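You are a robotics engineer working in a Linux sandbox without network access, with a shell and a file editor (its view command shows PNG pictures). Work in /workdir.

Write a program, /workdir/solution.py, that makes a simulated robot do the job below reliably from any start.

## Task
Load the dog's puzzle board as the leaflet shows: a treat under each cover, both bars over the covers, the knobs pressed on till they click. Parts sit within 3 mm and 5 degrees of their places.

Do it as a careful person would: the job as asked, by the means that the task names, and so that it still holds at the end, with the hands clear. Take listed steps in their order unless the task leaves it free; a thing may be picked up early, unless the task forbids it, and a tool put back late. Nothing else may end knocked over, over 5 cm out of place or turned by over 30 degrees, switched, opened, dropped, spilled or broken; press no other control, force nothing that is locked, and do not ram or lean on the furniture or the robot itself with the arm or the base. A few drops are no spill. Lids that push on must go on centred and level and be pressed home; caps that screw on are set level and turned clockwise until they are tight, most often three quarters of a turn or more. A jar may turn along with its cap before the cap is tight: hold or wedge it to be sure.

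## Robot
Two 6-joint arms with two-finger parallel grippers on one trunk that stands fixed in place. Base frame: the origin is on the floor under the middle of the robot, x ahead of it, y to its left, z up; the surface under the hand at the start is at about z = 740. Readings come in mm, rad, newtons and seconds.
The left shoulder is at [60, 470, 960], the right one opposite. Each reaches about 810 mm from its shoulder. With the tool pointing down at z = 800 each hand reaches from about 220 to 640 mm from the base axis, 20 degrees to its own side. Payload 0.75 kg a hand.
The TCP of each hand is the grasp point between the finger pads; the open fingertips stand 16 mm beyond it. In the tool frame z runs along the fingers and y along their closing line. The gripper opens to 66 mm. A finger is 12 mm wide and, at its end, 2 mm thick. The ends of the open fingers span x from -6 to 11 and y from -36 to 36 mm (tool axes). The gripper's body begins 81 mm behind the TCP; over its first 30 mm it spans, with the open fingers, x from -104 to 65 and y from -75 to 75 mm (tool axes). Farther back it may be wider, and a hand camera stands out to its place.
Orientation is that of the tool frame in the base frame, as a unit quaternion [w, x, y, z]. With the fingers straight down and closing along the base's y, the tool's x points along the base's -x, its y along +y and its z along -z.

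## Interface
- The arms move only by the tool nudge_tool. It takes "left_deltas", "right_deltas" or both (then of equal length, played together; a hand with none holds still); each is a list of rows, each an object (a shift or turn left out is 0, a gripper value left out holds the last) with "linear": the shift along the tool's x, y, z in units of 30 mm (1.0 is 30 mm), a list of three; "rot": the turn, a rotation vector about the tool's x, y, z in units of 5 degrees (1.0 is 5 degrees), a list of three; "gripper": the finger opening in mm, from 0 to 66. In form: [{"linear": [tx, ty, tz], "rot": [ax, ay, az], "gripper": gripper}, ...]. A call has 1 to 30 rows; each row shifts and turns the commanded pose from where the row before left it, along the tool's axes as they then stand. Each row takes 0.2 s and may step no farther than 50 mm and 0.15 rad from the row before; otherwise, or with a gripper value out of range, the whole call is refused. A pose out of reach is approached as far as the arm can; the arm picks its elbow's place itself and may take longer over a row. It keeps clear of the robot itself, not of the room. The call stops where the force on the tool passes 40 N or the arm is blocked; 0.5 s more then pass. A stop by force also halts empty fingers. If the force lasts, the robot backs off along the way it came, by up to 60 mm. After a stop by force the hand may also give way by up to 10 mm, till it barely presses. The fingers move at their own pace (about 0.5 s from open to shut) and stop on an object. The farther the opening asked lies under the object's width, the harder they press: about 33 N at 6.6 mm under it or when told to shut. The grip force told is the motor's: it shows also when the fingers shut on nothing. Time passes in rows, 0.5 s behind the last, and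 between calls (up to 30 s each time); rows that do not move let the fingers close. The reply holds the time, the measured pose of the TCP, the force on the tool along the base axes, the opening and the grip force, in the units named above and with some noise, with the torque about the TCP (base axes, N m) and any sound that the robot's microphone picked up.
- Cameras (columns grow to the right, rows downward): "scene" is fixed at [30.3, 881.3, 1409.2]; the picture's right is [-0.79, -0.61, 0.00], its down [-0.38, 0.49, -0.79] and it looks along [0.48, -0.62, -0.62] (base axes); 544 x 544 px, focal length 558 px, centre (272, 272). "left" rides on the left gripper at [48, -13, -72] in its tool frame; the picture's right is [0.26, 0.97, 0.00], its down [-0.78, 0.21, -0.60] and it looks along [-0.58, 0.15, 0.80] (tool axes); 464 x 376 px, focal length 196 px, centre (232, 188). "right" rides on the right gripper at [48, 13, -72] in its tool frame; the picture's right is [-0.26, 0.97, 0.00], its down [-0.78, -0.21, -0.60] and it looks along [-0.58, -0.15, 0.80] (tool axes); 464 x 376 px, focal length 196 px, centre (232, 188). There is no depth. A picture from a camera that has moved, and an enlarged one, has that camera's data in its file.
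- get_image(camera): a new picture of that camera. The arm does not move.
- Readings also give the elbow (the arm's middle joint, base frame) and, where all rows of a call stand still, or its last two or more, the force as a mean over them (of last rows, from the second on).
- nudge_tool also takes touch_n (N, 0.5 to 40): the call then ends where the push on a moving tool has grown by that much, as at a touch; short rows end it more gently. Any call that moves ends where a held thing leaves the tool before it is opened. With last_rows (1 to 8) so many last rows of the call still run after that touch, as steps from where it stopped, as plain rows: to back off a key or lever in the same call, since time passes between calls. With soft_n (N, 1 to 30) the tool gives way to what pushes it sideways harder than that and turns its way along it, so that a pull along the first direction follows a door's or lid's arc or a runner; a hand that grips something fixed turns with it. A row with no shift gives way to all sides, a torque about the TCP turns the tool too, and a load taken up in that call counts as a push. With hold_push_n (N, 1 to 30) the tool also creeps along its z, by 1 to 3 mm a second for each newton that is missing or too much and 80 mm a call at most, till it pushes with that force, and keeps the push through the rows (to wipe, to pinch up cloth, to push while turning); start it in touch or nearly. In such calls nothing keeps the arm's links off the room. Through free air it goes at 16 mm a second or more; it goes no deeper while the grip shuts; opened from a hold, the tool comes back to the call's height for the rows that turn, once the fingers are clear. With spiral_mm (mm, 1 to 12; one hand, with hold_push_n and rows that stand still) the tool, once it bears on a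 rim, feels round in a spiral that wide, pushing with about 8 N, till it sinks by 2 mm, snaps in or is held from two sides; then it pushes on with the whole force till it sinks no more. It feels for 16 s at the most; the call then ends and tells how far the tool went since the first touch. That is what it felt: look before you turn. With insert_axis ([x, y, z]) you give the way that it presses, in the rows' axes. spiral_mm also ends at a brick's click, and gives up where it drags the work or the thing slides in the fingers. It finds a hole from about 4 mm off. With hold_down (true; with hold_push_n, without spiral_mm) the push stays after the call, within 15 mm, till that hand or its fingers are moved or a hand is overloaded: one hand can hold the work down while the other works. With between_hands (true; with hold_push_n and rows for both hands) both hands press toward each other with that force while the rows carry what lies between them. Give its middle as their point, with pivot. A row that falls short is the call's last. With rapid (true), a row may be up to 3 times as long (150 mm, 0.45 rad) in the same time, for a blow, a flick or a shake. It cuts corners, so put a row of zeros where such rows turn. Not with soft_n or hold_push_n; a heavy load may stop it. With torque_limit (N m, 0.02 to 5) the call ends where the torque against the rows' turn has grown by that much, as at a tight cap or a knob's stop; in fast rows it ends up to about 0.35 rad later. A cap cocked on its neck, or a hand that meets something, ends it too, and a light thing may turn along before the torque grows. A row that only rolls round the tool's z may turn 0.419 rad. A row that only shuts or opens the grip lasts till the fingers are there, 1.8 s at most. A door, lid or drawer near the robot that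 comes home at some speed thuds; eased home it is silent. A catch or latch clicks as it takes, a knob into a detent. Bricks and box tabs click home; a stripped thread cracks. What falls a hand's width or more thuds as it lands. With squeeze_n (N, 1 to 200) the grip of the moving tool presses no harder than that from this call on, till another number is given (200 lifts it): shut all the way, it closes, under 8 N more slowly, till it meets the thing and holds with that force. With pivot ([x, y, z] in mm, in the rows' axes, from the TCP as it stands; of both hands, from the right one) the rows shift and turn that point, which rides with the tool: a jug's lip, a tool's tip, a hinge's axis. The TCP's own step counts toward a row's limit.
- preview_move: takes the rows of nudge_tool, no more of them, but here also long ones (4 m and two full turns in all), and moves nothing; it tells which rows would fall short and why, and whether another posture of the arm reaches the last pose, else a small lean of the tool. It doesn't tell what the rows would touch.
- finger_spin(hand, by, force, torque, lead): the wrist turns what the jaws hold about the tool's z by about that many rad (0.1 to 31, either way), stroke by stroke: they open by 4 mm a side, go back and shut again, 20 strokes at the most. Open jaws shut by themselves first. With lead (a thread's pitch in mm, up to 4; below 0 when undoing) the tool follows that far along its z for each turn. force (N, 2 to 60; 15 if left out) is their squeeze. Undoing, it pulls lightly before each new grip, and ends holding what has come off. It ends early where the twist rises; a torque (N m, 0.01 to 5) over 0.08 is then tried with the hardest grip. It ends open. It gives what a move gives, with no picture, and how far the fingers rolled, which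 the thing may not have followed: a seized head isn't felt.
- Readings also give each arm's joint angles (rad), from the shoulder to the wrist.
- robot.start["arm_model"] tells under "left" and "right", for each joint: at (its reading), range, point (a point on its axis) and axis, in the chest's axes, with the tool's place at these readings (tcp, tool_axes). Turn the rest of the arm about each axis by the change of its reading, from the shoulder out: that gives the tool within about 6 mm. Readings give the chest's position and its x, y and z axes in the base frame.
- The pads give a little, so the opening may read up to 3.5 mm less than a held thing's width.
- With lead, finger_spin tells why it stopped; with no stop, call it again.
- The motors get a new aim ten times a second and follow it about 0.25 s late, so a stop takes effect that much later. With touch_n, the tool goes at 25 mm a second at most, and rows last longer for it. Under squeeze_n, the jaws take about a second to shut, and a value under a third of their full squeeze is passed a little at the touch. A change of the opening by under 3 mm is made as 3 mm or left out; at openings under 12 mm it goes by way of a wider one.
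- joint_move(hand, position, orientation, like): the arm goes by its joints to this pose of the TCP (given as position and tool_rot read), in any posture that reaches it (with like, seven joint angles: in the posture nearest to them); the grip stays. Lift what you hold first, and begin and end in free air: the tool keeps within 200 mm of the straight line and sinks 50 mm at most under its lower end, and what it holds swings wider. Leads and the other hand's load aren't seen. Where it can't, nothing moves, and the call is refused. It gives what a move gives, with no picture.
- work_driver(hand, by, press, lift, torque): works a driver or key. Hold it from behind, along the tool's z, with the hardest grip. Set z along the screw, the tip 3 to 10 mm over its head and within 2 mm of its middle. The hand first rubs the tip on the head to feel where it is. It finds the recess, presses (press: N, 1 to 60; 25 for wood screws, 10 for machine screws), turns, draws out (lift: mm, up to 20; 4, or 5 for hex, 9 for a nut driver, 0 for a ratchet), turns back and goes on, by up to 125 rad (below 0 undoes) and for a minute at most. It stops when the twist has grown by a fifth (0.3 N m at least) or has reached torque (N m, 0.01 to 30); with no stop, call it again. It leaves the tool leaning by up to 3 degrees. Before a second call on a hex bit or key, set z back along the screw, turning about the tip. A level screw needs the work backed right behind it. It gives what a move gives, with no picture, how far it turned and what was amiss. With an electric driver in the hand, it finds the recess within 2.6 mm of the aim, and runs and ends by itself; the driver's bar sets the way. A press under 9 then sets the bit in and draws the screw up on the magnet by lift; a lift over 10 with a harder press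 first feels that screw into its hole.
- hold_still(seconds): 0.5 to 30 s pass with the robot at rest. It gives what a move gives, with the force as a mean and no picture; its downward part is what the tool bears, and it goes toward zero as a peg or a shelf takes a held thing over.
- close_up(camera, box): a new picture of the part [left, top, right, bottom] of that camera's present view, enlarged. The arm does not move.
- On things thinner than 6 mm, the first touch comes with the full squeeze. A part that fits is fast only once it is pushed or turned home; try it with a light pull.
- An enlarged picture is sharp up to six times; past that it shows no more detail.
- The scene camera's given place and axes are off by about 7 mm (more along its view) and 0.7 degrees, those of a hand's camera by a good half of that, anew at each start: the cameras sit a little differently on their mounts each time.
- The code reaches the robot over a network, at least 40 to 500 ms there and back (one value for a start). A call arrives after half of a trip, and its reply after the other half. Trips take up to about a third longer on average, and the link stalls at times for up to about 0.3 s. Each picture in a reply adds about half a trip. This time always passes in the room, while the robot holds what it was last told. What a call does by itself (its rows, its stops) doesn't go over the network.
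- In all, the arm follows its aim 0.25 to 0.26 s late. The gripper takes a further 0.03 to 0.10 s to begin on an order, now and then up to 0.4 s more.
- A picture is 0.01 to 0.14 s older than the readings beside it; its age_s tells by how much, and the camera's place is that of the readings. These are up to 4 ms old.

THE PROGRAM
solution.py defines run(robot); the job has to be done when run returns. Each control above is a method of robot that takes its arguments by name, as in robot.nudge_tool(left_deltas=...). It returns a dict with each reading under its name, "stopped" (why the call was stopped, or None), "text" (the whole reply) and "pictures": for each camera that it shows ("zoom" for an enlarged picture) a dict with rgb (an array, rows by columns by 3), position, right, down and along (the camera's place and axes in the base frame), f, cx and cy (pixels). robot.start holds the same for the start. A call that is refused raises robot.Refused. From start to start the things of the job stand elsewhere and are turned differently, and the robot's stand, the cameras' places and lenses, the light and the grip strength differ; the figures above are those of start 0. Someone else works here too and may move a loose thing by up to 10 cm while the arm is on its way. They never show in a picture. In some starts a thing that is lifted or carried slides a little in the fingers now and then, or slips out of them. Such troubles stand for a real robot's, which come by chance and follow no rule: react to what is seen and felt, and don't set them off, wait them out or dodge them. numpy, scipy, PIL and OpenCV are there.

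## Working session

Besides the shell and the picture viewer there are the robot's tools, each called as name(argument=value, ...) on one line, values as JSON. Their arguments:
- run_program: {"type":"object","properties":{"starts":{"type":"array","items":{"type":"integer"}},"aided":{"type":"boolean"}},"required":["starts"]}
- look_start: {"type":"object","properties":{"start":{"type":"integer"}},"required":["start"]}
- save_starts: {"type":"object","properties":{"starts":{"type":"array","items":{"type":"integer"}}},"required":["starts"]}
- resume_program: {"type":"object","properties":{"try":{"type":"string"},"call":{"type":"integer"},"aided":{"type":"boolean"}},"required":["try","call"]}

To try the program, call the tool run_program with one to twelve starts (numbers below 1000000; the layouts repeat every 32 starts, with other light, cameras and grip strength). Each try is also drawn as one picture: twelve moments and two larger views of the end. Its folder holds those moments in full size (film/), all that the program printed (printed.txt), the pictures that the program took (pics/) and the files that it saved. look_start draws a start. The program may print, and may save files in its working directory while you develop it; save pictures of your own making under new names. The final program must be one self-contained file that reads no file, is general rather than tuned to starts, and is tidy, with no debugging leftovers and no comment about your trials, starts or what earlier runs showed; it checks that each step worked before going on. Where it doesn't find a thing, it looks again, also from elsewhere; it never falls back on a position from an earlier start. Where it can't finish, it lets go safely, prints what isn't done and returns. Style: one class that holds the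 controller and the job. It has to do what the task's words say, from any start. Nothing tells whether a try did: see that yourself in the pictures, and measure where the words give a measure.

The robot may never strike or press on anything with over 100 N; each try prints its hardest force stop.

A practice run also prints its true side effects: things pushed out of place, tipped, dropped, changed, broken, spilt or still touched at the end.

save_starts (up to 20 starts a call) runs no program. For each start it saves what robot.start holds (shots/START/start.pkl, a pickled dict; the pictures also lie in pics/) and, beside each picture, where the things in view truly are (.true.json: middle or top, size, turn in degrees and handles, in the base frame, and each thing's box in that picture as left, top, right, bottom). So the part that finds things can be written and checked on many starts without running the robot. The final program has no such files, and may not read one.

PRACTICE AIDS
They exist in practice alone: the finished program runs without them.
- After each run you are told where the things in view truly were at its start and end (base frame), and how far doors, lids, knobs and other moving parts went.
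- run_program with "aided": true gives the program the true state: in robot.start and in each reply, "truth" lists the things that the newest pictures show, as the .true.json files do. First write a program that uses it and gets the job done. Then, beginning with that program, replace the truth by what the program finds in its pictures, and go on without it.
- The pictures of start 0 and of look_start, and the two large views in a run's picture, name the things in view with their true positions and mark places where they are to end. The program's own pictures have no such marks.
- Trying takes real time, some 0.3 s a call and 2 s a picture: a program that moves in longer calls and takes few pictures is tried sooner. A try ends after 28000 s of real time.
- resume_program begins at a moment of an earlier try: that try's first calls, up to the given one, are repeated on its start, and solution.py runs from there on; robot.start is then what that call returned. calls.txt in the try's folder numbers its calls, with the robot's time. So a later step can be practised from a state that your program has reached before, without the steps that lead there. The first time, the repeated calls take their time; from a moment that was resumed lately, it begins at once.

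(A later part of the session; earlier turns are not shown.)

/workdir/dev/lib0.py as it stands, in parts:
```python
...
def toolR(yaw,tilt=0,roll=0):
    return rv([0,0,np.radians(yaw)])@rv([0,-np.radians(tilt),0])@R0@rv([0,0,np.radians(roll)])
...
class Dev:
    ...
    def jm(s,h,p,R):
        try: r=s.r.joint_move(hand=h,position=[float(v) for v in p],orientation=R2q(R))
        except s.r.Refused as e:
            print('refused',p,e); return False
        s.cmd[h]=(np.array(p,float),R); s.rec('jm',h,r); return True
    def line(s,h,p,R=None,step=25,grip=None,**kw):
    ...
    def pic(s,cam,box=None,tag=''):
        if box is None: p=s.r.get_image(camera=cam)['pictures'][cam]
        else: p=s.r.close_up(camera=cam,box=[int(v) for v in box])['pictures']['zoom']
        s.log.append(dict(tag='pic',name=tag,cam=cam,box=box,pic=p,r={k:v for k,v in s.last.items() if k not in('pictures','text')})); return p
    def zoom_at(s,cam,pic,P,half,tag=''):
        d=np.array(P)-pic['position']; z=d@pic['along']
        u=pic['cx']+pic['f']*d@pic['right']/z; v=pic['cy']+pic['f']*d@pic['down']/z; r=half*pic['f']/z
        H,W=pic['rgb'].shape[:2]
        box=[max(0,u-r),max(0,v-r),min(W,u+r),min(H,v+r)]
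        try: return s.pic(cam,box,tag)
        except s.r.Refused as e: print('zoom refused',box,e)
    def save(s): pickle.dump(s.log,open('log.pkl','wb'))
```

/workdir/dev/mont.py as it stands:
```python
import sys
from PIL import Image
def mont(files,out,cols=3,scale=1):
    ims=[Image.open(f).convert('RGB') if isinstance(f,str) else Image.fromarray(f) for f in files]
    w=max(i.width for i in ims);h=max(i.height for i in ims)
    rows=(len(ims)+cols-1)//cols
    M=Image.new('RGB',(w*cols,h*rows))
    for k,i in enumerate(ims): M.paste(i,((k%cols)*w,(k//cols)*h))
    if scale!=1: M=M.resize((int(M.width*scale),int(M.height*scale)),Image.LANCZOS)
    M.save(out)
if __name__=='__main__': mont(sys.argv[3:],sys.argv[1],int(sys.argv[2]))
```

run_program(starts=[3])

```text
start 3: the program ran to its end; ended at 28 s after 18 calls; force stops 0; side effects: none; picture: runs/005_start3/film.png
truly, at the start (base frame, mm): puzzle board middle [540.0, 58.0, 775.0], turned -90.0 degrees; dog treat middle [482.0, -292.0, 752.0], turned -96.0 degrees; dog treat middle [472.0, -339.0, 752.0], turned -115.0 degrees; dog treat middle [529.0, -303.0, 752.0], turned -99.0 degrees; dog treat middle [519.0, -350.0, 752.0], turned -88.0 degrees; dog treat middle [576.0, -314.0, 752.0], turned -108.0 degrees; dog treat middle [565.0, -360.0, 752.0], turned -93.0 degrees; round cover middle [593.0, 299.0, 759.0], turned -101.0 degrees; square cover middle [447.0, 362.0, 759.0], turned -115.0 degrees; triangle cover middle [543.0, 429.0, 759.0], turned 20.0 degrees; hexagon cover middle [653.0, 452.0, 759.0], turned -150.0 degrees; oval cover middle [490.0, 562.0, 759.0], turned 169.0 degrees; pentagon cover middle [341.0, 467.0, 759.0], turned 153.0 degrees; lock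 bar middle [503.0, -139.0, 747.0], turned 175.0 degrees; lock bar middle [555.0, -200.0, 747.0], turned 180.0 degrees; lock knob middle [752.0, 377.0, 753.0], turned 79.0 degrees
truly, at the end (base frame, mm): puzzle board middle [451.0, 111.0, 775.0], turned -70.0 degrees; dog treat middle [482.0, -292.0, 752.0], turned -96.0 degrees; dog treat middle [472.0, -339.0, 752.0], turned -115.0 degrees; dog treat middle [529.0, -303.0, 752.0], turned -99.0 degrees; dog treat middle [519.0, -350.0, 752.0], turned -88.0 degrees; dog treat middle [576.0, -314.0, 752.0], turned -108.0 degrees; dog treat middle [565.0, -360.0, 752.0], turned -93.0 degrees; round cover middle [593.0, 299.0, 759.0], turned -101.0 degrees; triangle cover middle [543.0, 429.0, 759.0], turned 20.0 degrees; hexagon cover middle [653.0, 452.0, 759.0], turned -150.0 degrees; pentagon cover middle [341.0, 467.0, 759.0], turned 153.0 degrees; lock bar middle [503.0, -139.0, 747.0], turned 175.0 degrees; lock bar middle [555.0, -200.0, 747.0], turned 180.0 degrees; lock knob middle [752.0, 377.0, 753.0], turned 79.0 degrees; lock knob middle [682.0, 322.0, 753.0], turned -65.0 degrees; treat tray middle [524.0, -326.0, 746.0], turned -103.0 degrees
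jm right t 1.6 cmd [ 350. -350. 1000.] at [350.7, -348.1, 990.5] F [4.8, 2.0, 1.2] gap 66.0 0.1 None
jm left t 3.3 cmd [495. 170. 860.] at [491.4, 174.6, 853.9] F [-5.3, 3.9, 0.0] gap 66.0 0.1 None
grip left t 4.8 cmd [495. 170. 860.] at [492.6, 173.3, 853.5] F [-3.9, 3.1, 0.7] gap 0.0 24.2 None
line left t 10.5 cmd [495. 170. 770.] at [495.5, 168.2, 774.4] F [2.1, -2.9, -2.1] gap 0.0 24.1 stopped in row 4 (left hand): the force on the tool changed by as much as was asked; the commanded pose now lies on the row's line, as far along as the tool got
t: 10.5
left_position: [495.5, 168.2, 774.4]
left_tool_rot: [0.001, 0.301, 0.954, -0.001]
left_wrist_force: [2.1, -2.9, -2.1]
left_ft_torque: [-0.08, -0.09, 0.0]
left_finger_gap: 0.0
left_finger_force: 24.1
left_joint angles: [0.606, 0.846, 0.0, 1.21, 0.002, 1.082, -0.007]
left_elbow: [277.0, 320.1, 1114.0]
right_position: [349.4, -349.4, 990.2]
right_tool_rot: [-0.015, 0.001, 1.0, -0.008]
right_wrist_force: [-1.9, -1.0, -1.7]
right_ft_torque: [0.06, -0.04, 0.01]
right_finger_gap: 66.0
right_finger_force: 0.1
right_joint angles: [0.396, -0.099, 0.0, 1.922, -0.002, 1.353, 0.396]
right_elbow: [87.0, -459.1, 1263.9]
left joints allow a turn about the tool's z of: [2.967, -2.967]
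chest position: [-0.1, -0.1, 960.0]
chest axes: [[1.0, 0.0, -0.0001], [0.0, 1.0, 0.0001], [0.0001, -0.0001, 1.0]]
stopped in row 4 (left hand): the force on the tool changed by as much as was asked; the commanded pose now lies on the row's line, as far along as the tool got
line left t 13.3 cmd [475. 173. 775.] at [478.6, 171.0, 777.0] F [11.5, -8.4, -0.4] gap 0.0 24.3 None
line left t 15.2 cmd [455. 176. 775.] at [460.1, 174.2, 779.8] F [11.0, -8.3, -1.0] gap 0.0 24.3 None
line left t 17.1 cmd [435. 179. 775.] at [442.5, 177.7, 779.6] F [11.4, -7.5, -0.4] gap 0.0 24.1 None
line left t 18.9 cmd [415. 182. 775.] at [422.3, 181.7, 780.3] F [9.7, -8.1, -0.4] gap 0.0 23.8 None
line left t 20.8 cmd [395. 185. 775.] at [402.7, 184.5, 780.5] F [10.8, -6.7, -0.7] gap 0.0 23.7 None
line left t 22.6 cmd [375. 188. 775.] at [383.9, 186.8, 780.7] F [9.6, -5.5, -1.4] gap 0.0 23.7 None
line left t 24.5 cmd [355. 191. 775.] at [364.5, 190.4, 780.6] F [10.6, -6.2, -1.8] gap 0.0 23.6 None
line left t 27.0 cmd [365. 190. 900.] at [363.2, 191.3, 895.0] F [-1.0, -0.8, -3.4] gap 0.0 24.0 None
```

```bash
cd /workdir; cat > dev/util.py <<'EOF'
import json, numpy as np, cv2, pickle, glob
from PIL import Image
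def load(png):
    p=json.load(open(png[:-4]+'.json')); p={k:(np.array(v) if isinstance(v,list) else v) for k,v in p.items()}
    p['rgb']=np.array(Image.open(png).convert('RGB')); return p
def camR(p):
    R=np.array([p['right'],p['down'],p['along']]).T
    u,s,vt=np.linalg.svd(R); return u@vt
def proj(p,P):
    d=(np.asarray(P,float)-p['position'])@camR(p)
    return np.stack([p['cx']+p['f']*d[...,0]/d[...,2],p['cy']+p['f']*d[...,1]/d[...,2]],-1)
def rect(p,c,yaw,z,w,h,s):
    X,Y=np.meshgrid((np.arange(int(w*s))+.5)/s-w/2,h/2-(np.arange(int(h*s))+.5)/s)
    a=np.radians(yaw); P=np.stack([c[0]+X*np.cos(a)-Y*np.sin(a),c[1]+X*np.sin(a)+Y*np.cos(a),X*0+z],-1)
    uv=(proj(p,P)-.5).astype(np.float32)
    return cv2.remap(p['rgb'],uv[...,0],uv[...,1],cv2.INTER_CUBIC)
EOF
python3 - <<'EOF'
import sys; sys.path.insert(0,'dev')
from util import *
p=load('runs/002_start0/pics/006_zoom.png')
im=rect(p,(469,145),-33,776,340,230,3)
for x in range(-150,151,25): cv2.line(im,((x+170)*3,0),((x+170)*3,12),(255,0,0))
Image.fromarray(im).save('tmp/a.png')
from mont import mont
P='runs/004_start0/pics/'
mont([P+f for f in ['022_zoom.png','023_zoom.png','024_zoom.png','028_zoom.png','029_zoom.png','030_zoom.png','033_zoom.png','034_zoom.png','040_zoom.png']],'tmp/b.png',3)
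EOF
```

```text
(no output)
```

View /workdir/tmp/a.png

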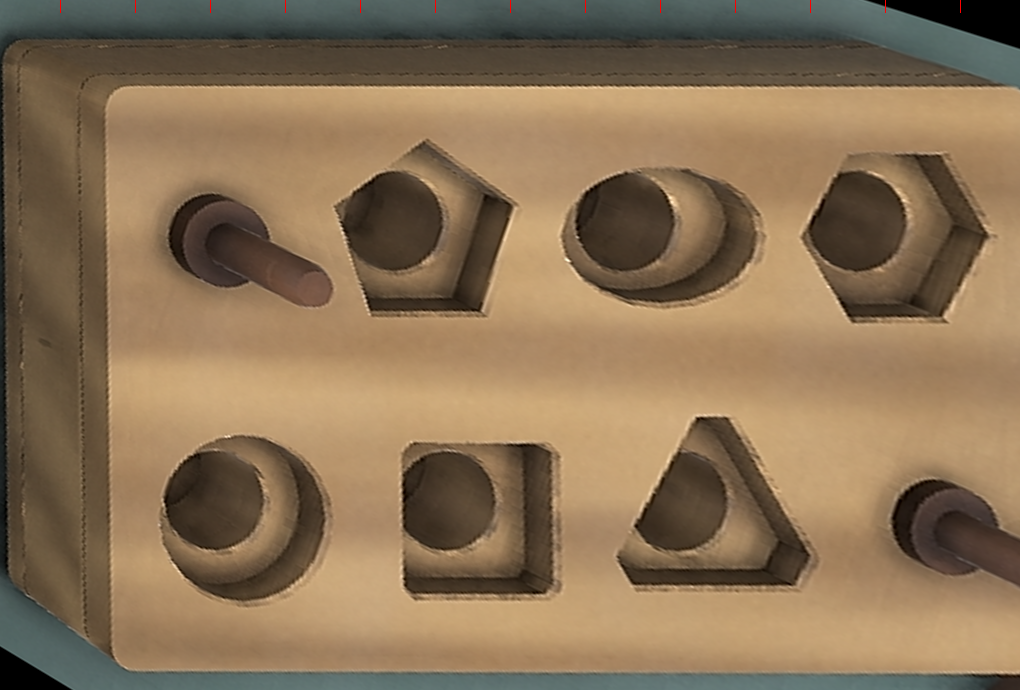

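View /workdir/tmp/b.png

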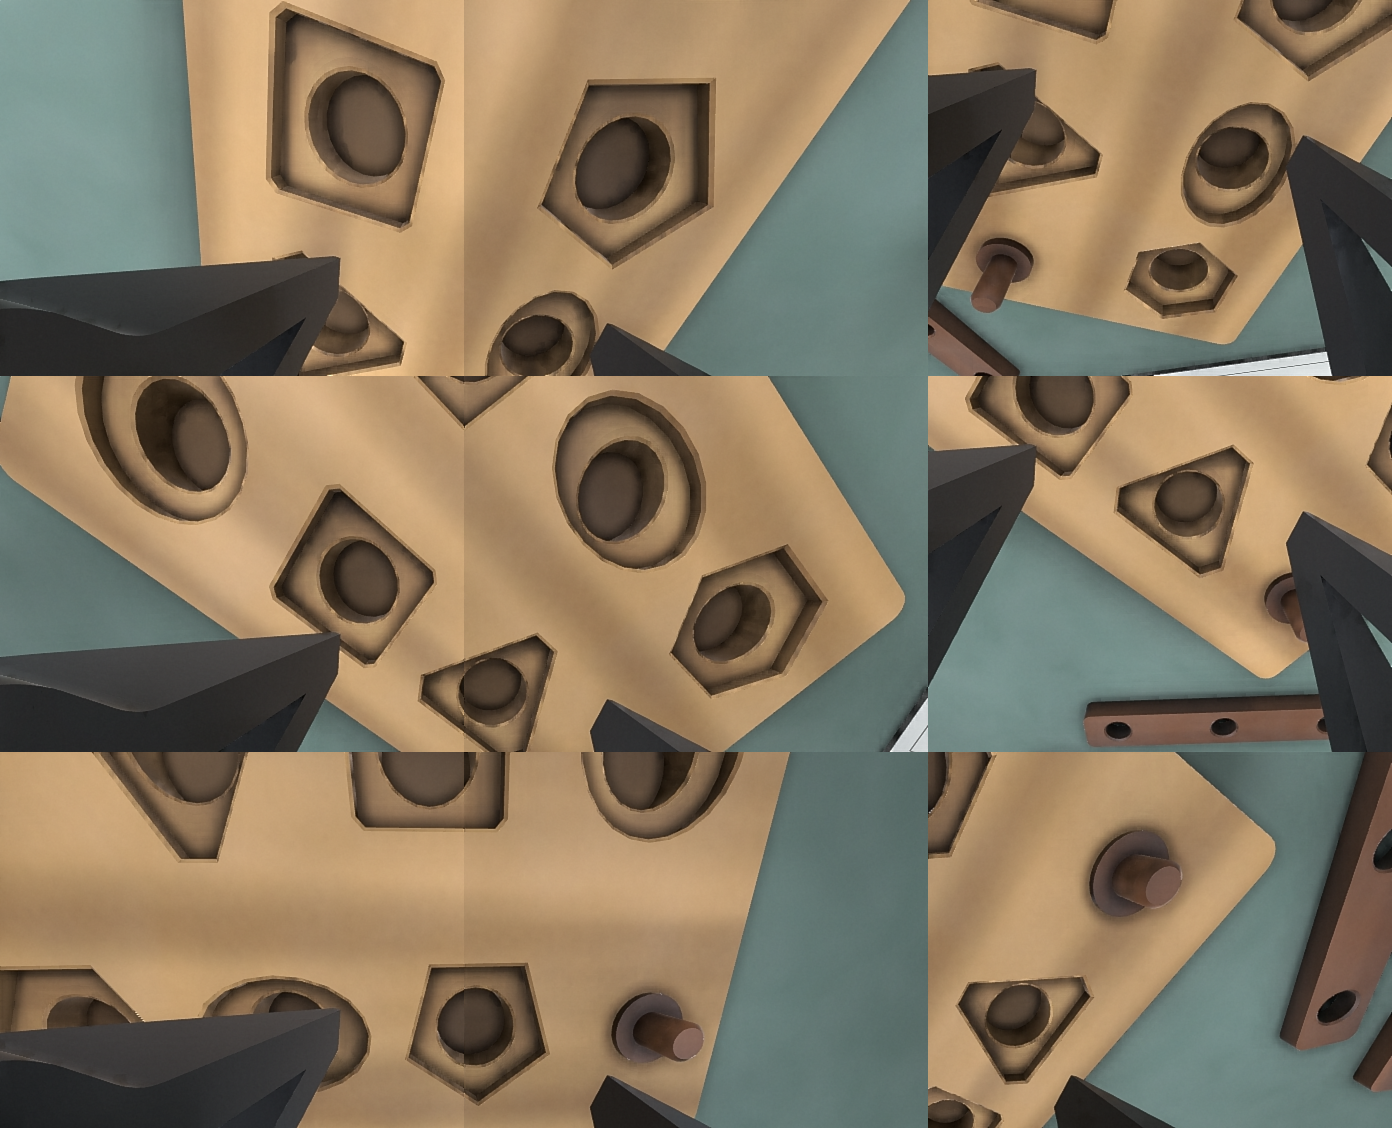

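```bash
cd /workdir; cat dev/lib0.py - > solution.py <<'EOF'
CAM={'left':np.array([48,-13,-72.]),'right':np.array([48,13,-72.])}
def view(d,h,P,yaw,tilt,dist,half,tag,up=0.3):
    R=toolR(yaw,tilt)
    al=np.array([-0.58+up*0.78,0.15 if h=='left' else -0.15,0.8+up*0.6]); al/=np.linalg.norm(al)
    p=np.array(P)-R@(CAM[h]+al*dist)
    if p[2]<815: print('low',p); return
    if d.jm(h,p,R):
        pc=d.pic(h,tag=tag); d.zoom_at(h,pc,P,half,tag)
def run(robot):
    d=Dev(robot)
    sc=robot.start['pictures']['scene']
    d.jm('right',[350,-350,1000],toolR(0))
    d.jm('left',[300,600,1000],toolR(30))
    d.zoom_at('scene',sc,[465,49,776],190,'board')
    for n,P in dict(round=[614,312,755],square=[751,341,755],triangle=[480,269,755],hexagon=[278,362,755],oval=[505,489,755],pentagon=[537,391,755],knob=[710,416,753]).items():
        d.zoom_at('scene',sc,P,60,n)
    for n,P in dict(round=[614,312,755],square=[751,341,755],triangle=[480,269,755],hexagon=[278,362,755],oval=[505,489,755],pentagon=[537,391,755],knob=[710,416,753]).items():
        az=np.degrees(np.arctan2(P[1]-470,P[0]-60)); r=np.hypot(P[1]-470,P[0]-60)
        view(d,'left',P,az,0 if r<620 else 20,190,55,n)
        view(d,'left',P,az,40,260,55,n)
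    d.jm('left',[300,500,1000],toolR(0))
    for n,P in dict(bar=[478,-154,750],bar2=[546,-244,750]).items():
        for dx in (-80,80):
            view(d,'right',np.add(P,[dx,0,0]),20,0,200,90,n)
    view(d,'right',[460,-390,750],0,0,190,90,'treats')
    view(d,'right',[460,-368,750],0,35,260,50,'treats')
    for P in ([465-115*.891-45*.454,49+115*.454-45*.891,776],[465-38*.891-45*.454,49+38*.454-45*.891,776],[465+115*.891-45*.454,49-115*.454-45*.891,776]):
        view(d,'right',P,55,30,230,60,'boardz')
    d.save()
EOF
```

```text
(no output)
```

run_program(starts=[1])

```text
start 1: the program ran to its end; ended at 54 s after 78 calls; force stops 0; side effects: none; picture: runs/006_start1/film.png
truly, at the start (base frame, mm): puzzle board middle [465.0, 49.0, 775.0], turned -27.0 degrees; dog treat middle [412.0, -367.0, 752.0], turned -84.0 degrees; dog treat middle [411.0, -415.0, 752.0], turned -103.0 degrees; dog treat middle [460.0, -368.0, 752.0], turned -87.0 degrees; dog treat middle [459.0, -416.0, 752.0], turned -76.0 degrees; dog treat middle [508.0, -369.0, 752.0], turned -96.0 degrees; dog treat middle [507.0, -417.0, 752.0], turned -81.0 degrees; round cover middle [614.0, 312.0, 759.0], turned -66.0 degrees; square cover middle [751.0, 341.0, 759.0], turned -109.0 degrees; triangle cover middle [480.0, 269.0, 759.0], turned -99.0 degrees; hexagon cover middle [278.0, 362.0, 759.0], turned -116.0 degrees; oval cover middle [505.0, 489.0, 759.0], turned -9.0 degrees; pentagon cover middle [537.0, 391.0, 759.0], turned 86.0 degrees; lock bar middle [478.0, -154.0, 747.0], turned -7.0 degrees; lock bar middle [546.0, -244.0, 747.0], turned 4.0 degrees; lock knob middle [710.0, 416.0, 753.0], turned 1.0 degrees
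truly, at the end (base frame, mm): puzzle board middle [465.0, 49.0, 775.0], turned -27.0 degrees; dog treat middle [412.0, -367.0, 752.0], turned -84.0 degrees; dog treat middle [411.0, -415.0, 752.0], turned -103.0 degrees; dog treat middle [459.0, -416.0, 752.0], turned -76.0 degrees; round cover middle [614.0, 312.0, 759.0], turned -66.0 degrees; square cover middle [751.0, 341.0, 759.0], turned -109.0 degrees; triangle cover middle [480.0, 269.0, 759.0], turned -99.0 degrees; hexagon cover middle [278.0, 362.0, 759.0], turned -116.0 degrees; oval cover middle [505.0, 489.0, 759.0], turned -9.0 degrees; pentagon cover middle [537.0, 391.0, 759.0], turned 86.0 degrees; lock bar middle [478.0, -154.0, 747.0], turned -7.0 degrees; lock bar middle [546.0, -244.0, 747.0], turned 4.0 degrees; lock knob middle [760.0, 403.0, 753.0], turned 5.0 degrees; lock knob middle [656.0, 470.0, 753.0], turned -112.0 degrees; treat tray middle [460.0, -392.0, 746.0], turned -91.0 degrees; leaflet middle [822.0, -1.0, 873.0], turned -91.0 degrees
[4.3, 1.9, 1.8] gap 66.0 0.1 None
jm left t 6.5 cmd [596.1 302.4 860.3] at [592.5, 305.2, 851.7] F [-8.0, 2.6, -0.8] gap 66.0 0.0 None
jm left t 9.0 cmd [474.1 326.8 861.5] at [473.1, 328.4, 848.2] F [5.3, -2.4, -1.2] gap 66.0 0.0 None
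jm left t 11.8 cmd [699.5 336.2 849. ] at [695.4, 335.7, 838.2] F [-9.8, 1.8, -0.1] gap 66.0 0.0 None
jm left t 14.0 cmd [610.4 342.7 861.5] at [606.8, 345.5, 837.2] F [5.2, -1.0, -2.2] gap 66.0 0.0 None
jm left t 15.9 cmd [460.7 262.5 860.3] at [454.1, 268.0, 838.2] F [-1.7, 0.8, -2.6] gap 66.0 0.1 None
jm left t 18.3 cmd [344.6 307.  861.5] at [343.8, 307.7, 853.8] F [2.3, -3.2, -1.9] gap 66.0 0.1 None
jm left t 20.3 cmd [258.6 355.8 860.3] at [252.2, 358.2, 852.4] F [-0.1, -0.3, -3.6] gap 66.0 0.0 None
refused [143.13131976 401.87466755 861.51358151] it found no way there; nothing moved
jm left t 22.3 cmd [491.  474.2 860.3] at [485.7, 473.5, 855.1] F [-4.8, 0.2, -0.1] gap 66.0 0.1 None
jm left t 24.7 cmd [367.6 459.  861.5] at [366.4, 458.4, 854.9] F [4.1, -0.1, -1.7] gap 66.0 0.0 None
jm left t 27.1 cmd [520.3 379.4 860.3] at [515.4, 380.6, 853.8] F [-6.0, 1.0, 0.2] gap 66.0 0.0 None
jm left t 29.6 cmd [396.4 389.8 861.5] at [394.8, 390.0, 852.5] F [4.1, -0.9, -0.7] gap 66.0 0.0 None
jm left t 32.2 cmd [659.3 406.  847. ] at [654.2, 405.5, 837.0] F [-7.3, 0.8, 0.3] gap 66.0 0.1 None
jm left t 34.1 cmd [569.9 403.4 859.5] at [566.2, 405.6, 839.5] F [5.6, -0.9, -2.2] gap 66.0 0.1 None
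jm left t 36.4 cmd [ 300.  500. 1000.] at [302.6, 499.9, 995.7] F [4.4, -0.3, 0.3] gap 66.0 0.1 None
jm right t 37.9 cmd [ 375.9 -145.5  864.7] at [372.5, -151.3, 860.0] F [-3.9, -3.8, -0.4] gap 66.0 0.0 None
jm right t 39.8 cmd [ 535.9 -145.5  864.7] at [532.0, -146.1, 856.5] F [-8.4, -5.3, -0.2] gap 66.0 0.1 None
jm right t 41.8 cmd [ 443.9 -235.5  864.7] at [439.7, -237.2, 845.5] F [5.8, 3.0, -1.1] gap 66.0 0.2 None
jm right t 44.1 cmd [ 603.9 -235.5  864.7] at [600.5, -235.6, 856.5] F [-8.7, -3.6, -0.4] gap 66.0 0.0 None
jm right t 46.7 cmd [ 445.4 -375.9  855.3] at [441.1, -375.4, 840.1] F [5.2, 0.5, -2.1] gap 66.0 0.0 None
jm right t 49.0 cmd [ 331.3 -343.9  868.2] at [330.8, -346.3, 861.5] F [3.1, 2.7, -1.1] gap 66.0 0.1 None
jm right t 51.0 cmd [271.1  -5.6 885.6] at [270.7, -10.9, 879.6] F [-0.7, -4.1, -0.8] gap 66.0 0.1 None
jm right t 52.3 cmd [339.7 -40.6 885.6] at [335.7, -44.7, 879.0] F [-3.3, -2.9, 0.8] gap 66.0 0.0 None
jm right t 53.7 cmd [ 476.1 -110.1  885.6] at [471.7, -112.5, 878.3] F [-4.1, -2.3, 0.0] gap 66.0 0.0 None
```

```bash
cd /workdir; d=$(ls -d runs/* | tail -1); echo $d; python3 - <<EOF
import sys; sys.path.insert(0,'dev')
from util import *
from mont import mont
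L=pickle.load(open('$d/log.pkl','rb'))
Z=[l for l in L if l['tag']=='pic' and l['box'] is not None]
print([(i,l['name'],l['cam']) for i,l in enumerate(Z)])
H=[l['pic']['rgb'] for l in Z if l['cam']=='left']
mont(H,'tmp/a.png',4,0.85)
H=[l['pic']['rgb'] for l in Z if l['cam']=='right']
mont(H,'tmp/b.png',3)
EOF
```

```text
runs/006_start1
[(0, 'board', 'scene'), (1, 'round', 'scene'), (2, 'square', 'scene'), (3, 'triangle', 'scene'), (4, 'hexagon', 'scene'), (5, 'oval', 'scene'), (6, 'pentagon', 'scene'), (7, 'knob', 'scene'), (8, 'round', 'left'), (9, 'round', 'left'), (10, 'square', 'left'), (11, 'square', 'left'), (12, 'triangle', 'left'), (13, 'triangle', 'left'), (14, 'hexagon', 'left'), (15, 'oval', 'left'), (16, 'oval', 'left'), (17, 'pentagon', 'left'), (18, 'pentagon', 'left'), (19, 'knob', 'left'), (20, 'knob', 'left'), (21, 'bar', 'right'), (22, 'bar', 'right'), (23, 'bar2', 'right'), (24, 'bar2', 'right'), (25, 'treats', 'right'), (26, 'treats', 'right'), (27, 'boardz', 'right'), (28, 'boardz', 'right'), (29, 'boardz', 'right')]
```

View /workdir/tmp/a.png

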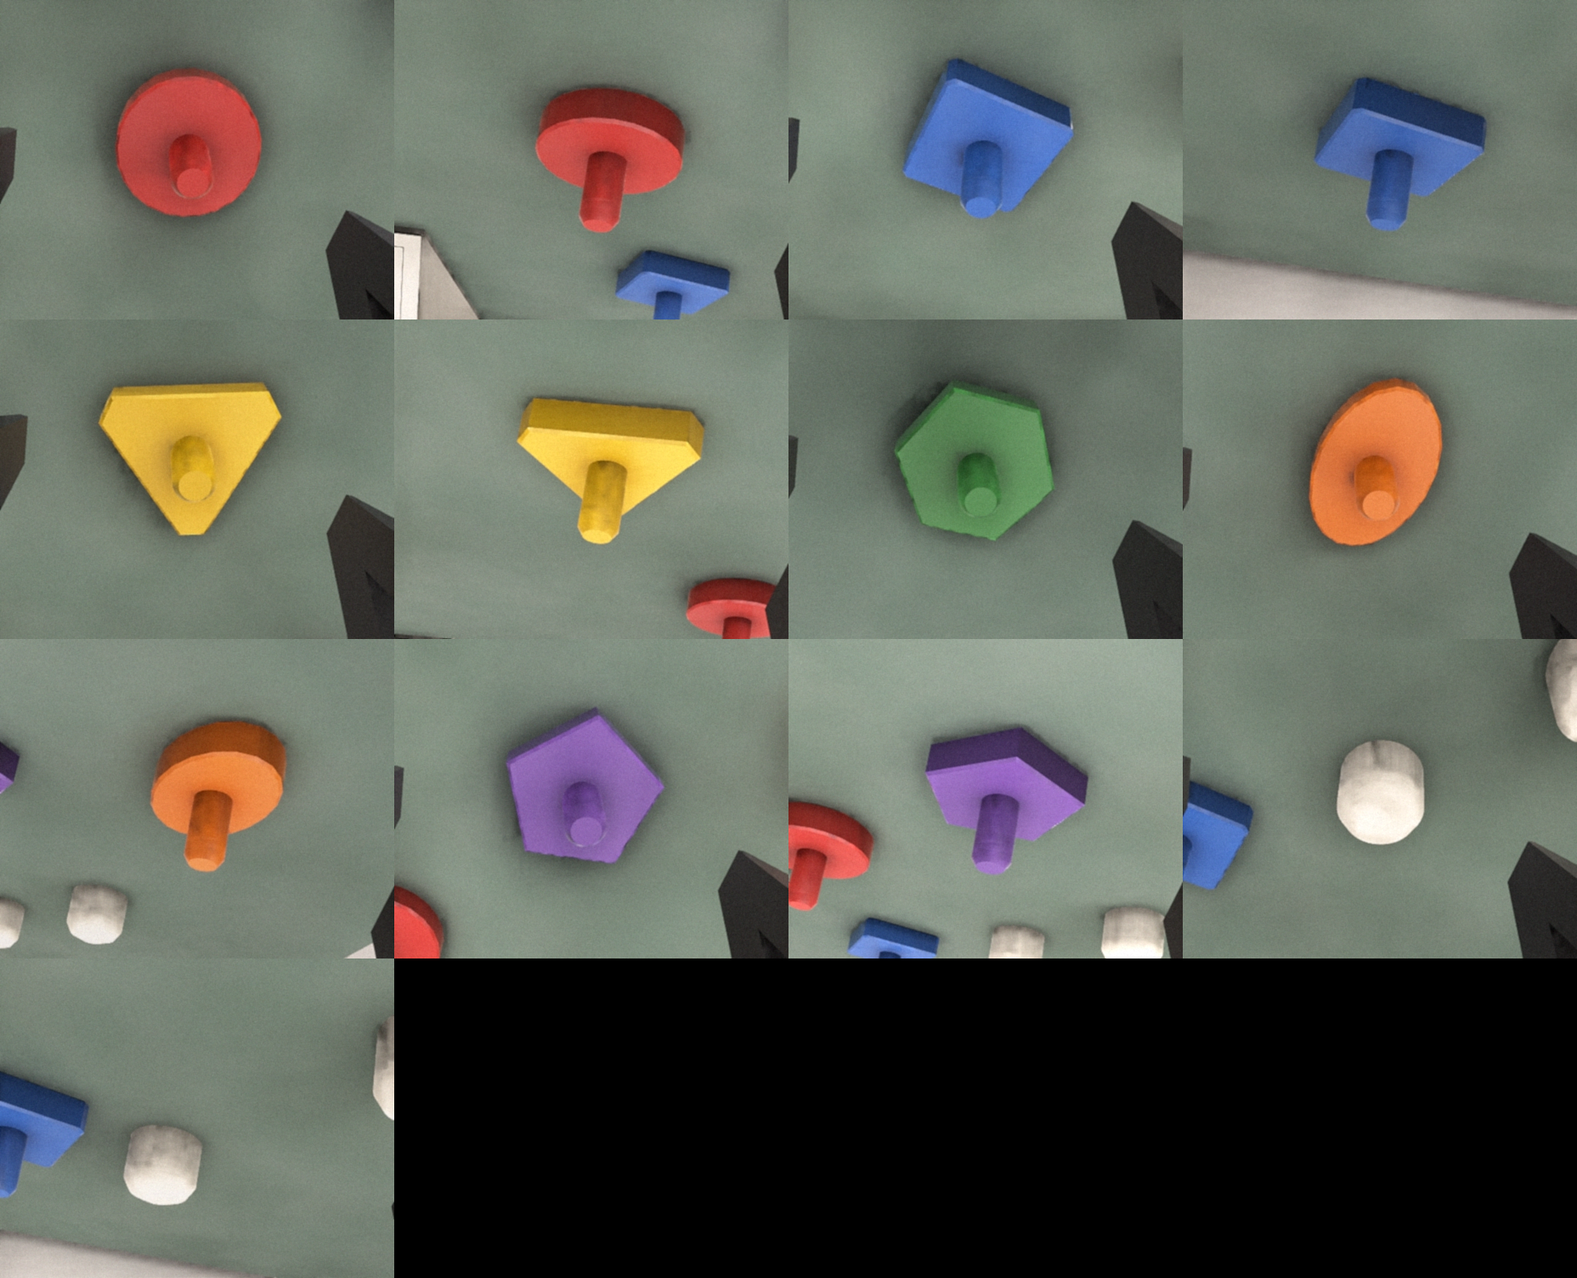

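View /workdir/tmp/b.png

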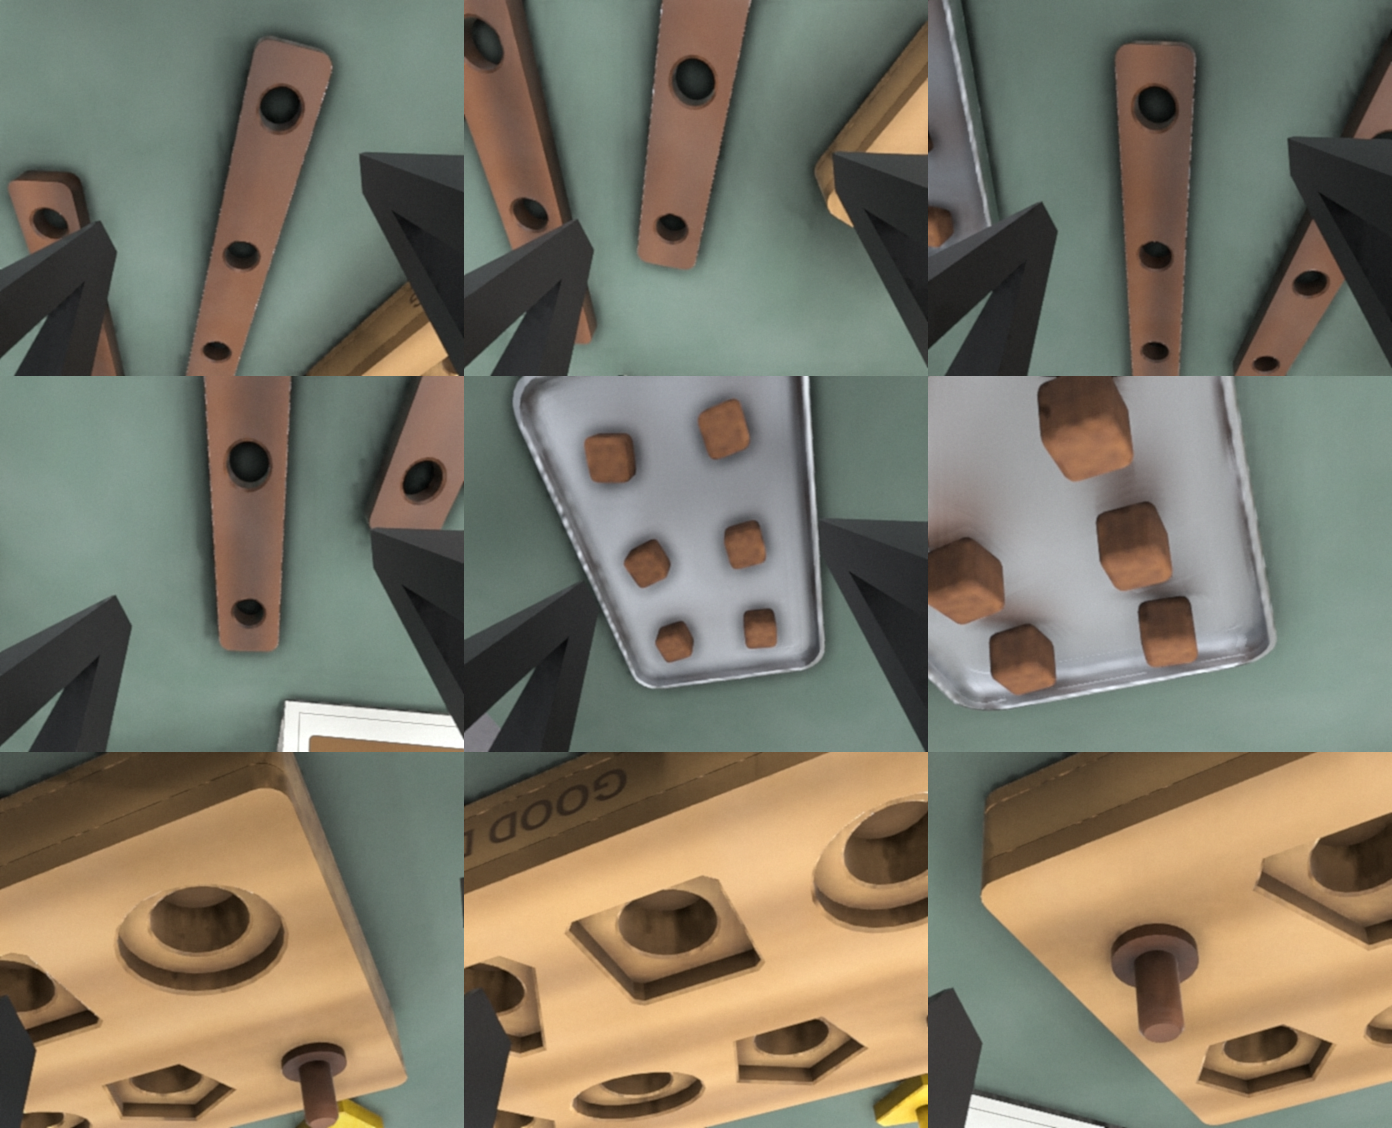

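```bash
cd /workdir; cat > dev/colstat.py <<'EOF'
import sys; sys.path.insert(0,'dev')
from util import *
from collections import defaultdict
S=defaultdict(list)
for s in range(16):
    d=pickle.load(open(f'shots/{s}/start.pkl','rb'))
    p=d['pictures']['scene']; im=p['rgb'].astype(float)
    th={}
    for c in ['scene','left','right']:
        for t in json.load(open(f'shots/{s}/pics/000_{c}.true.json'))['things']: th[(t['name'],tuple(t['centre']))]=t
    X,Y=np.meshgrid(np.arange(280,750,10),np.arange(-500,600,10))
    out=f'{s:2d} '
    for cam in ['scene','left','right']:
        q=d['pictures'][cam]; I=q['rgb'].astype(float)
        uv=proj(q,np.stack([X,Y,X*0+740],-1).reshape(-1,3)).astype(int)
        ok=(uv[:,0]>=0)&(uv[:,1]>=0)&(uv[:,0]<I.shape[1])&(uv[:,1]<(I.shape[0] if cam=='scene' else 125))
        c=I[uv[ok,1],uv[ok,0]]+1; ab=np.log(c[:,[0,2]]/c[:,[1]])
        g=(ab[:,0]<-0.06)&(ab[:,0]+ab[:,1]<-0.12)
        T=np.median(c[g],0); out+=f'{cam} {T.round()} {np.log(T[[0,2]]/T[1]).round(2)} '
        if cam=='scene': T0=T
    print(out)
    for t in json.load(open(f'shots/{s}/pics/000_scene.true.json'))['things']:
        P=np.array(t['centre']); 
        if 'cover' in t['name']: P=P+[0,0,-7]; v=p['position']-P; v[2]=0; P=P+14*v/np.linalg.norm(v)
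        elif 'board' in t['name']: P[2]=776
        elif 'knob' in t['name']: P[2]=762
        else: P[2]=t['foot_top_z'][1]
        l,tp,r,b=t['box']; sub=im[max(tp,0):b,max(l,0):r].reshape(-1,3)+1
        n=sub/T0; ab=np.log(n[:,[0,2]]/n[:,[1]]); dist=np.linalg.norm(ab,axis=1)
        if 'knob' in t['name']: dist=n.sum(1)
        k=dist>np.percentile(dist,85 if 'bar' in t['name'] else 65)
        S[t['name']].append(np.r_[np.median(ab[k],0),np.log(np.median(n[k].max(1)))])
for k,v in S.items():
    v=np.array(v); print(k,len(v),np.median(v,0).round(2),np.percentile(v,8,axis=0).round(2),np.percentile(v,92,axis=0).round(2))
EOF
python3 dev/colstat.py
```

```text
 0 scene [ 95. 116. 114.] [-0.2  -0.02] left [ 87. 105. 102.] [-0.19 -0.03] right [80. 99. 96.] [-0.21 -0.03] 
 1 scene [101. 116.  95.] [-0.14 -0.2 ] left [111. 124. 111.] [-0.11 -0.11] right [108. 125. 116.] [-0.15 -0.07] Traceback (most recent call last):
  File "/workdir/dev/colstat.py", line 28, in <module>
    l,tp,r,b=t['box']; sub=im[max(tp,0):b,max(l,0):r].reshape(-1,3)+1
             ~^^^^^^^
KeyError: 'box'
```

```bash
cd /workdir; sed -i "s/^        P=np.array(t\['centre'\]); /        if 'box' not in t: continue\n        P=np.array(t['centre'])/" dev/colstat.py; python3 dev/colstat.py
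```

```text
 0 scene [ 95. 116. 114.] [-0.2  -0.02] left [ 87. 105. 102.] [-0.19 -0.03] right [80. 99. 96.] [-0.21 -0.03] 
 1 scene [101. 116.  95.] [-0.14 -0.2 ] left [111. 124. 111.] [-0.11 -0.11] right [108. 125. 116.] [-0.15 -0.07] 
 2 scene [ 96. 114. 106.] [-0.17 -0.07] left [113. 138. 130.] [-0.2  -0.06] right [109. 130. 120.] [-0.18 -0.08] 
 3 scene [ 95. 119. 123.] [-0.23  0.03] left [101. 128. 127.] [-0.24 -0.01] right [113. 135. 127.] [-0.18 -0.06] 
 4 scene [ 95. 112. 108.] [-0.16 -0.04] left [111. 125. 116.] [-0.12 -0.07] right [ 95. 108. 100.] [-0.13 -0.08] 
 5 scene [ 89. 105.  96.] [-0.17 -0.09] left [120. 144. 134.] [-0.18 -0.07] right [105. 127. 120.] [-0.19 -0.06] 
 6 scene [81. 97. 90.] [-0.18 -0.07] left [ 89. 109. 103.] [-0.2  -0.06] right [127. 148. 137.] [-0.16 -0.08] 
 7 scene [82. 97. 86.] [-0.17 -0.12] left [ 86. 109.  98.] [-0.24 -0.11] right [ 95. 116. 105.] [-0.2 -0.1] 
 8 scene [ 98. 116. 103.] [-0.17 -0.12] left [ 96. 117. 109.] [-0.2  -0.07] right [ 98. 117. 108.] [-0.18 -0.08] 
 9 scene [87. 95. 79.] [-0.09 -0.18] left [100. 118. 106.] [-0.17 -0.11] right [126. 145. 128.] [-0.14 -0.12] 
10 scene [67. 99. 57.] [-0.39 -0.55] left [ 90. 105.  96.] [-0.15 -0.09] right [102. 117. 105.] [-0.14 -0.11] 
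11 scene [ 92. 111. 104.] [-0.19 -0.07] left [ 90. 106.  96.] [-0.16 -0.1 ] right [123. 144. 129.] [-0.15 -0.11] 
12 scene [114. 133. 127.] [-0.15 -0.05] left [105. 123. 119.] [-0.16 -0.03] right [ 91. 116. 113.] [-0.24 -0.03] 
13 scene [ 87. 101.  95.] [-0.15 -0.06] left [ 95. 111. 107.] [-0.16 -0.04] right [ 88. 104.  97.] [-0.17 -0.07] 
14 scene [ 95. 108.  90.] [-0.13 -0.18] left [85. 99. 87.] [-0.15 -0.13] right [ 98. 118. 106.] [-0.19 -0.11] 
15 scene [ 94. 113. 109.] [-0.18 -0.04] left [ 82. 100.  99.] [-0.2  -0.01] right [100. 120. 118.] [-0.18 -0.02] 
puzzle board 16 [ 0.42 -0.31  0.25] [ 0.39 -0.33 -0.27] [ 0.44 -0.23  0.46]
dog treat 93 [ 0.51 -0.2  -0.31] [ 0.49 -0.24 -0.71] [ 0.57 -0.15  0.23]
round cover 16 [1.15 0.03 0.4 ] [ 1.07 -0.02  0.01] [1.29 0.06 0.51]
square cover 16 [-0.33  0.65  0.22] [-0.42  0.59 -0.17] [-0.2   0.68  0.41]
triangle cover 16 [ 0.37 -1.12  0.66] [ 0.36 -1.41  0.18] [ 0.4  -0.98  0.74]
hexagon cover 16 [-0.45 -0.47 -0.02] [-0.53 -0.56 -0.62] [-0.35 -0.39  0.12]
oval cover 16 [ 0.83 -0.65  0.61] [ 0.77 -0.86  0.31] [ 0.88 -0.51  0.72]
pentagon cover 15 [0.44 0.73 0.25] [ 0.41  0.65 -0.15] [0.49 0.78 0.35]
lock bar 32 [ 0.49 -0.17 -0.33] [ 0.44 -0.39 -1.26] [ 0.64 -0.09  0.18]
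lock knob 17 [0.17 0.03 0.91] [0.16 0.02 0.77] [0.19 0.06 0.98]
```

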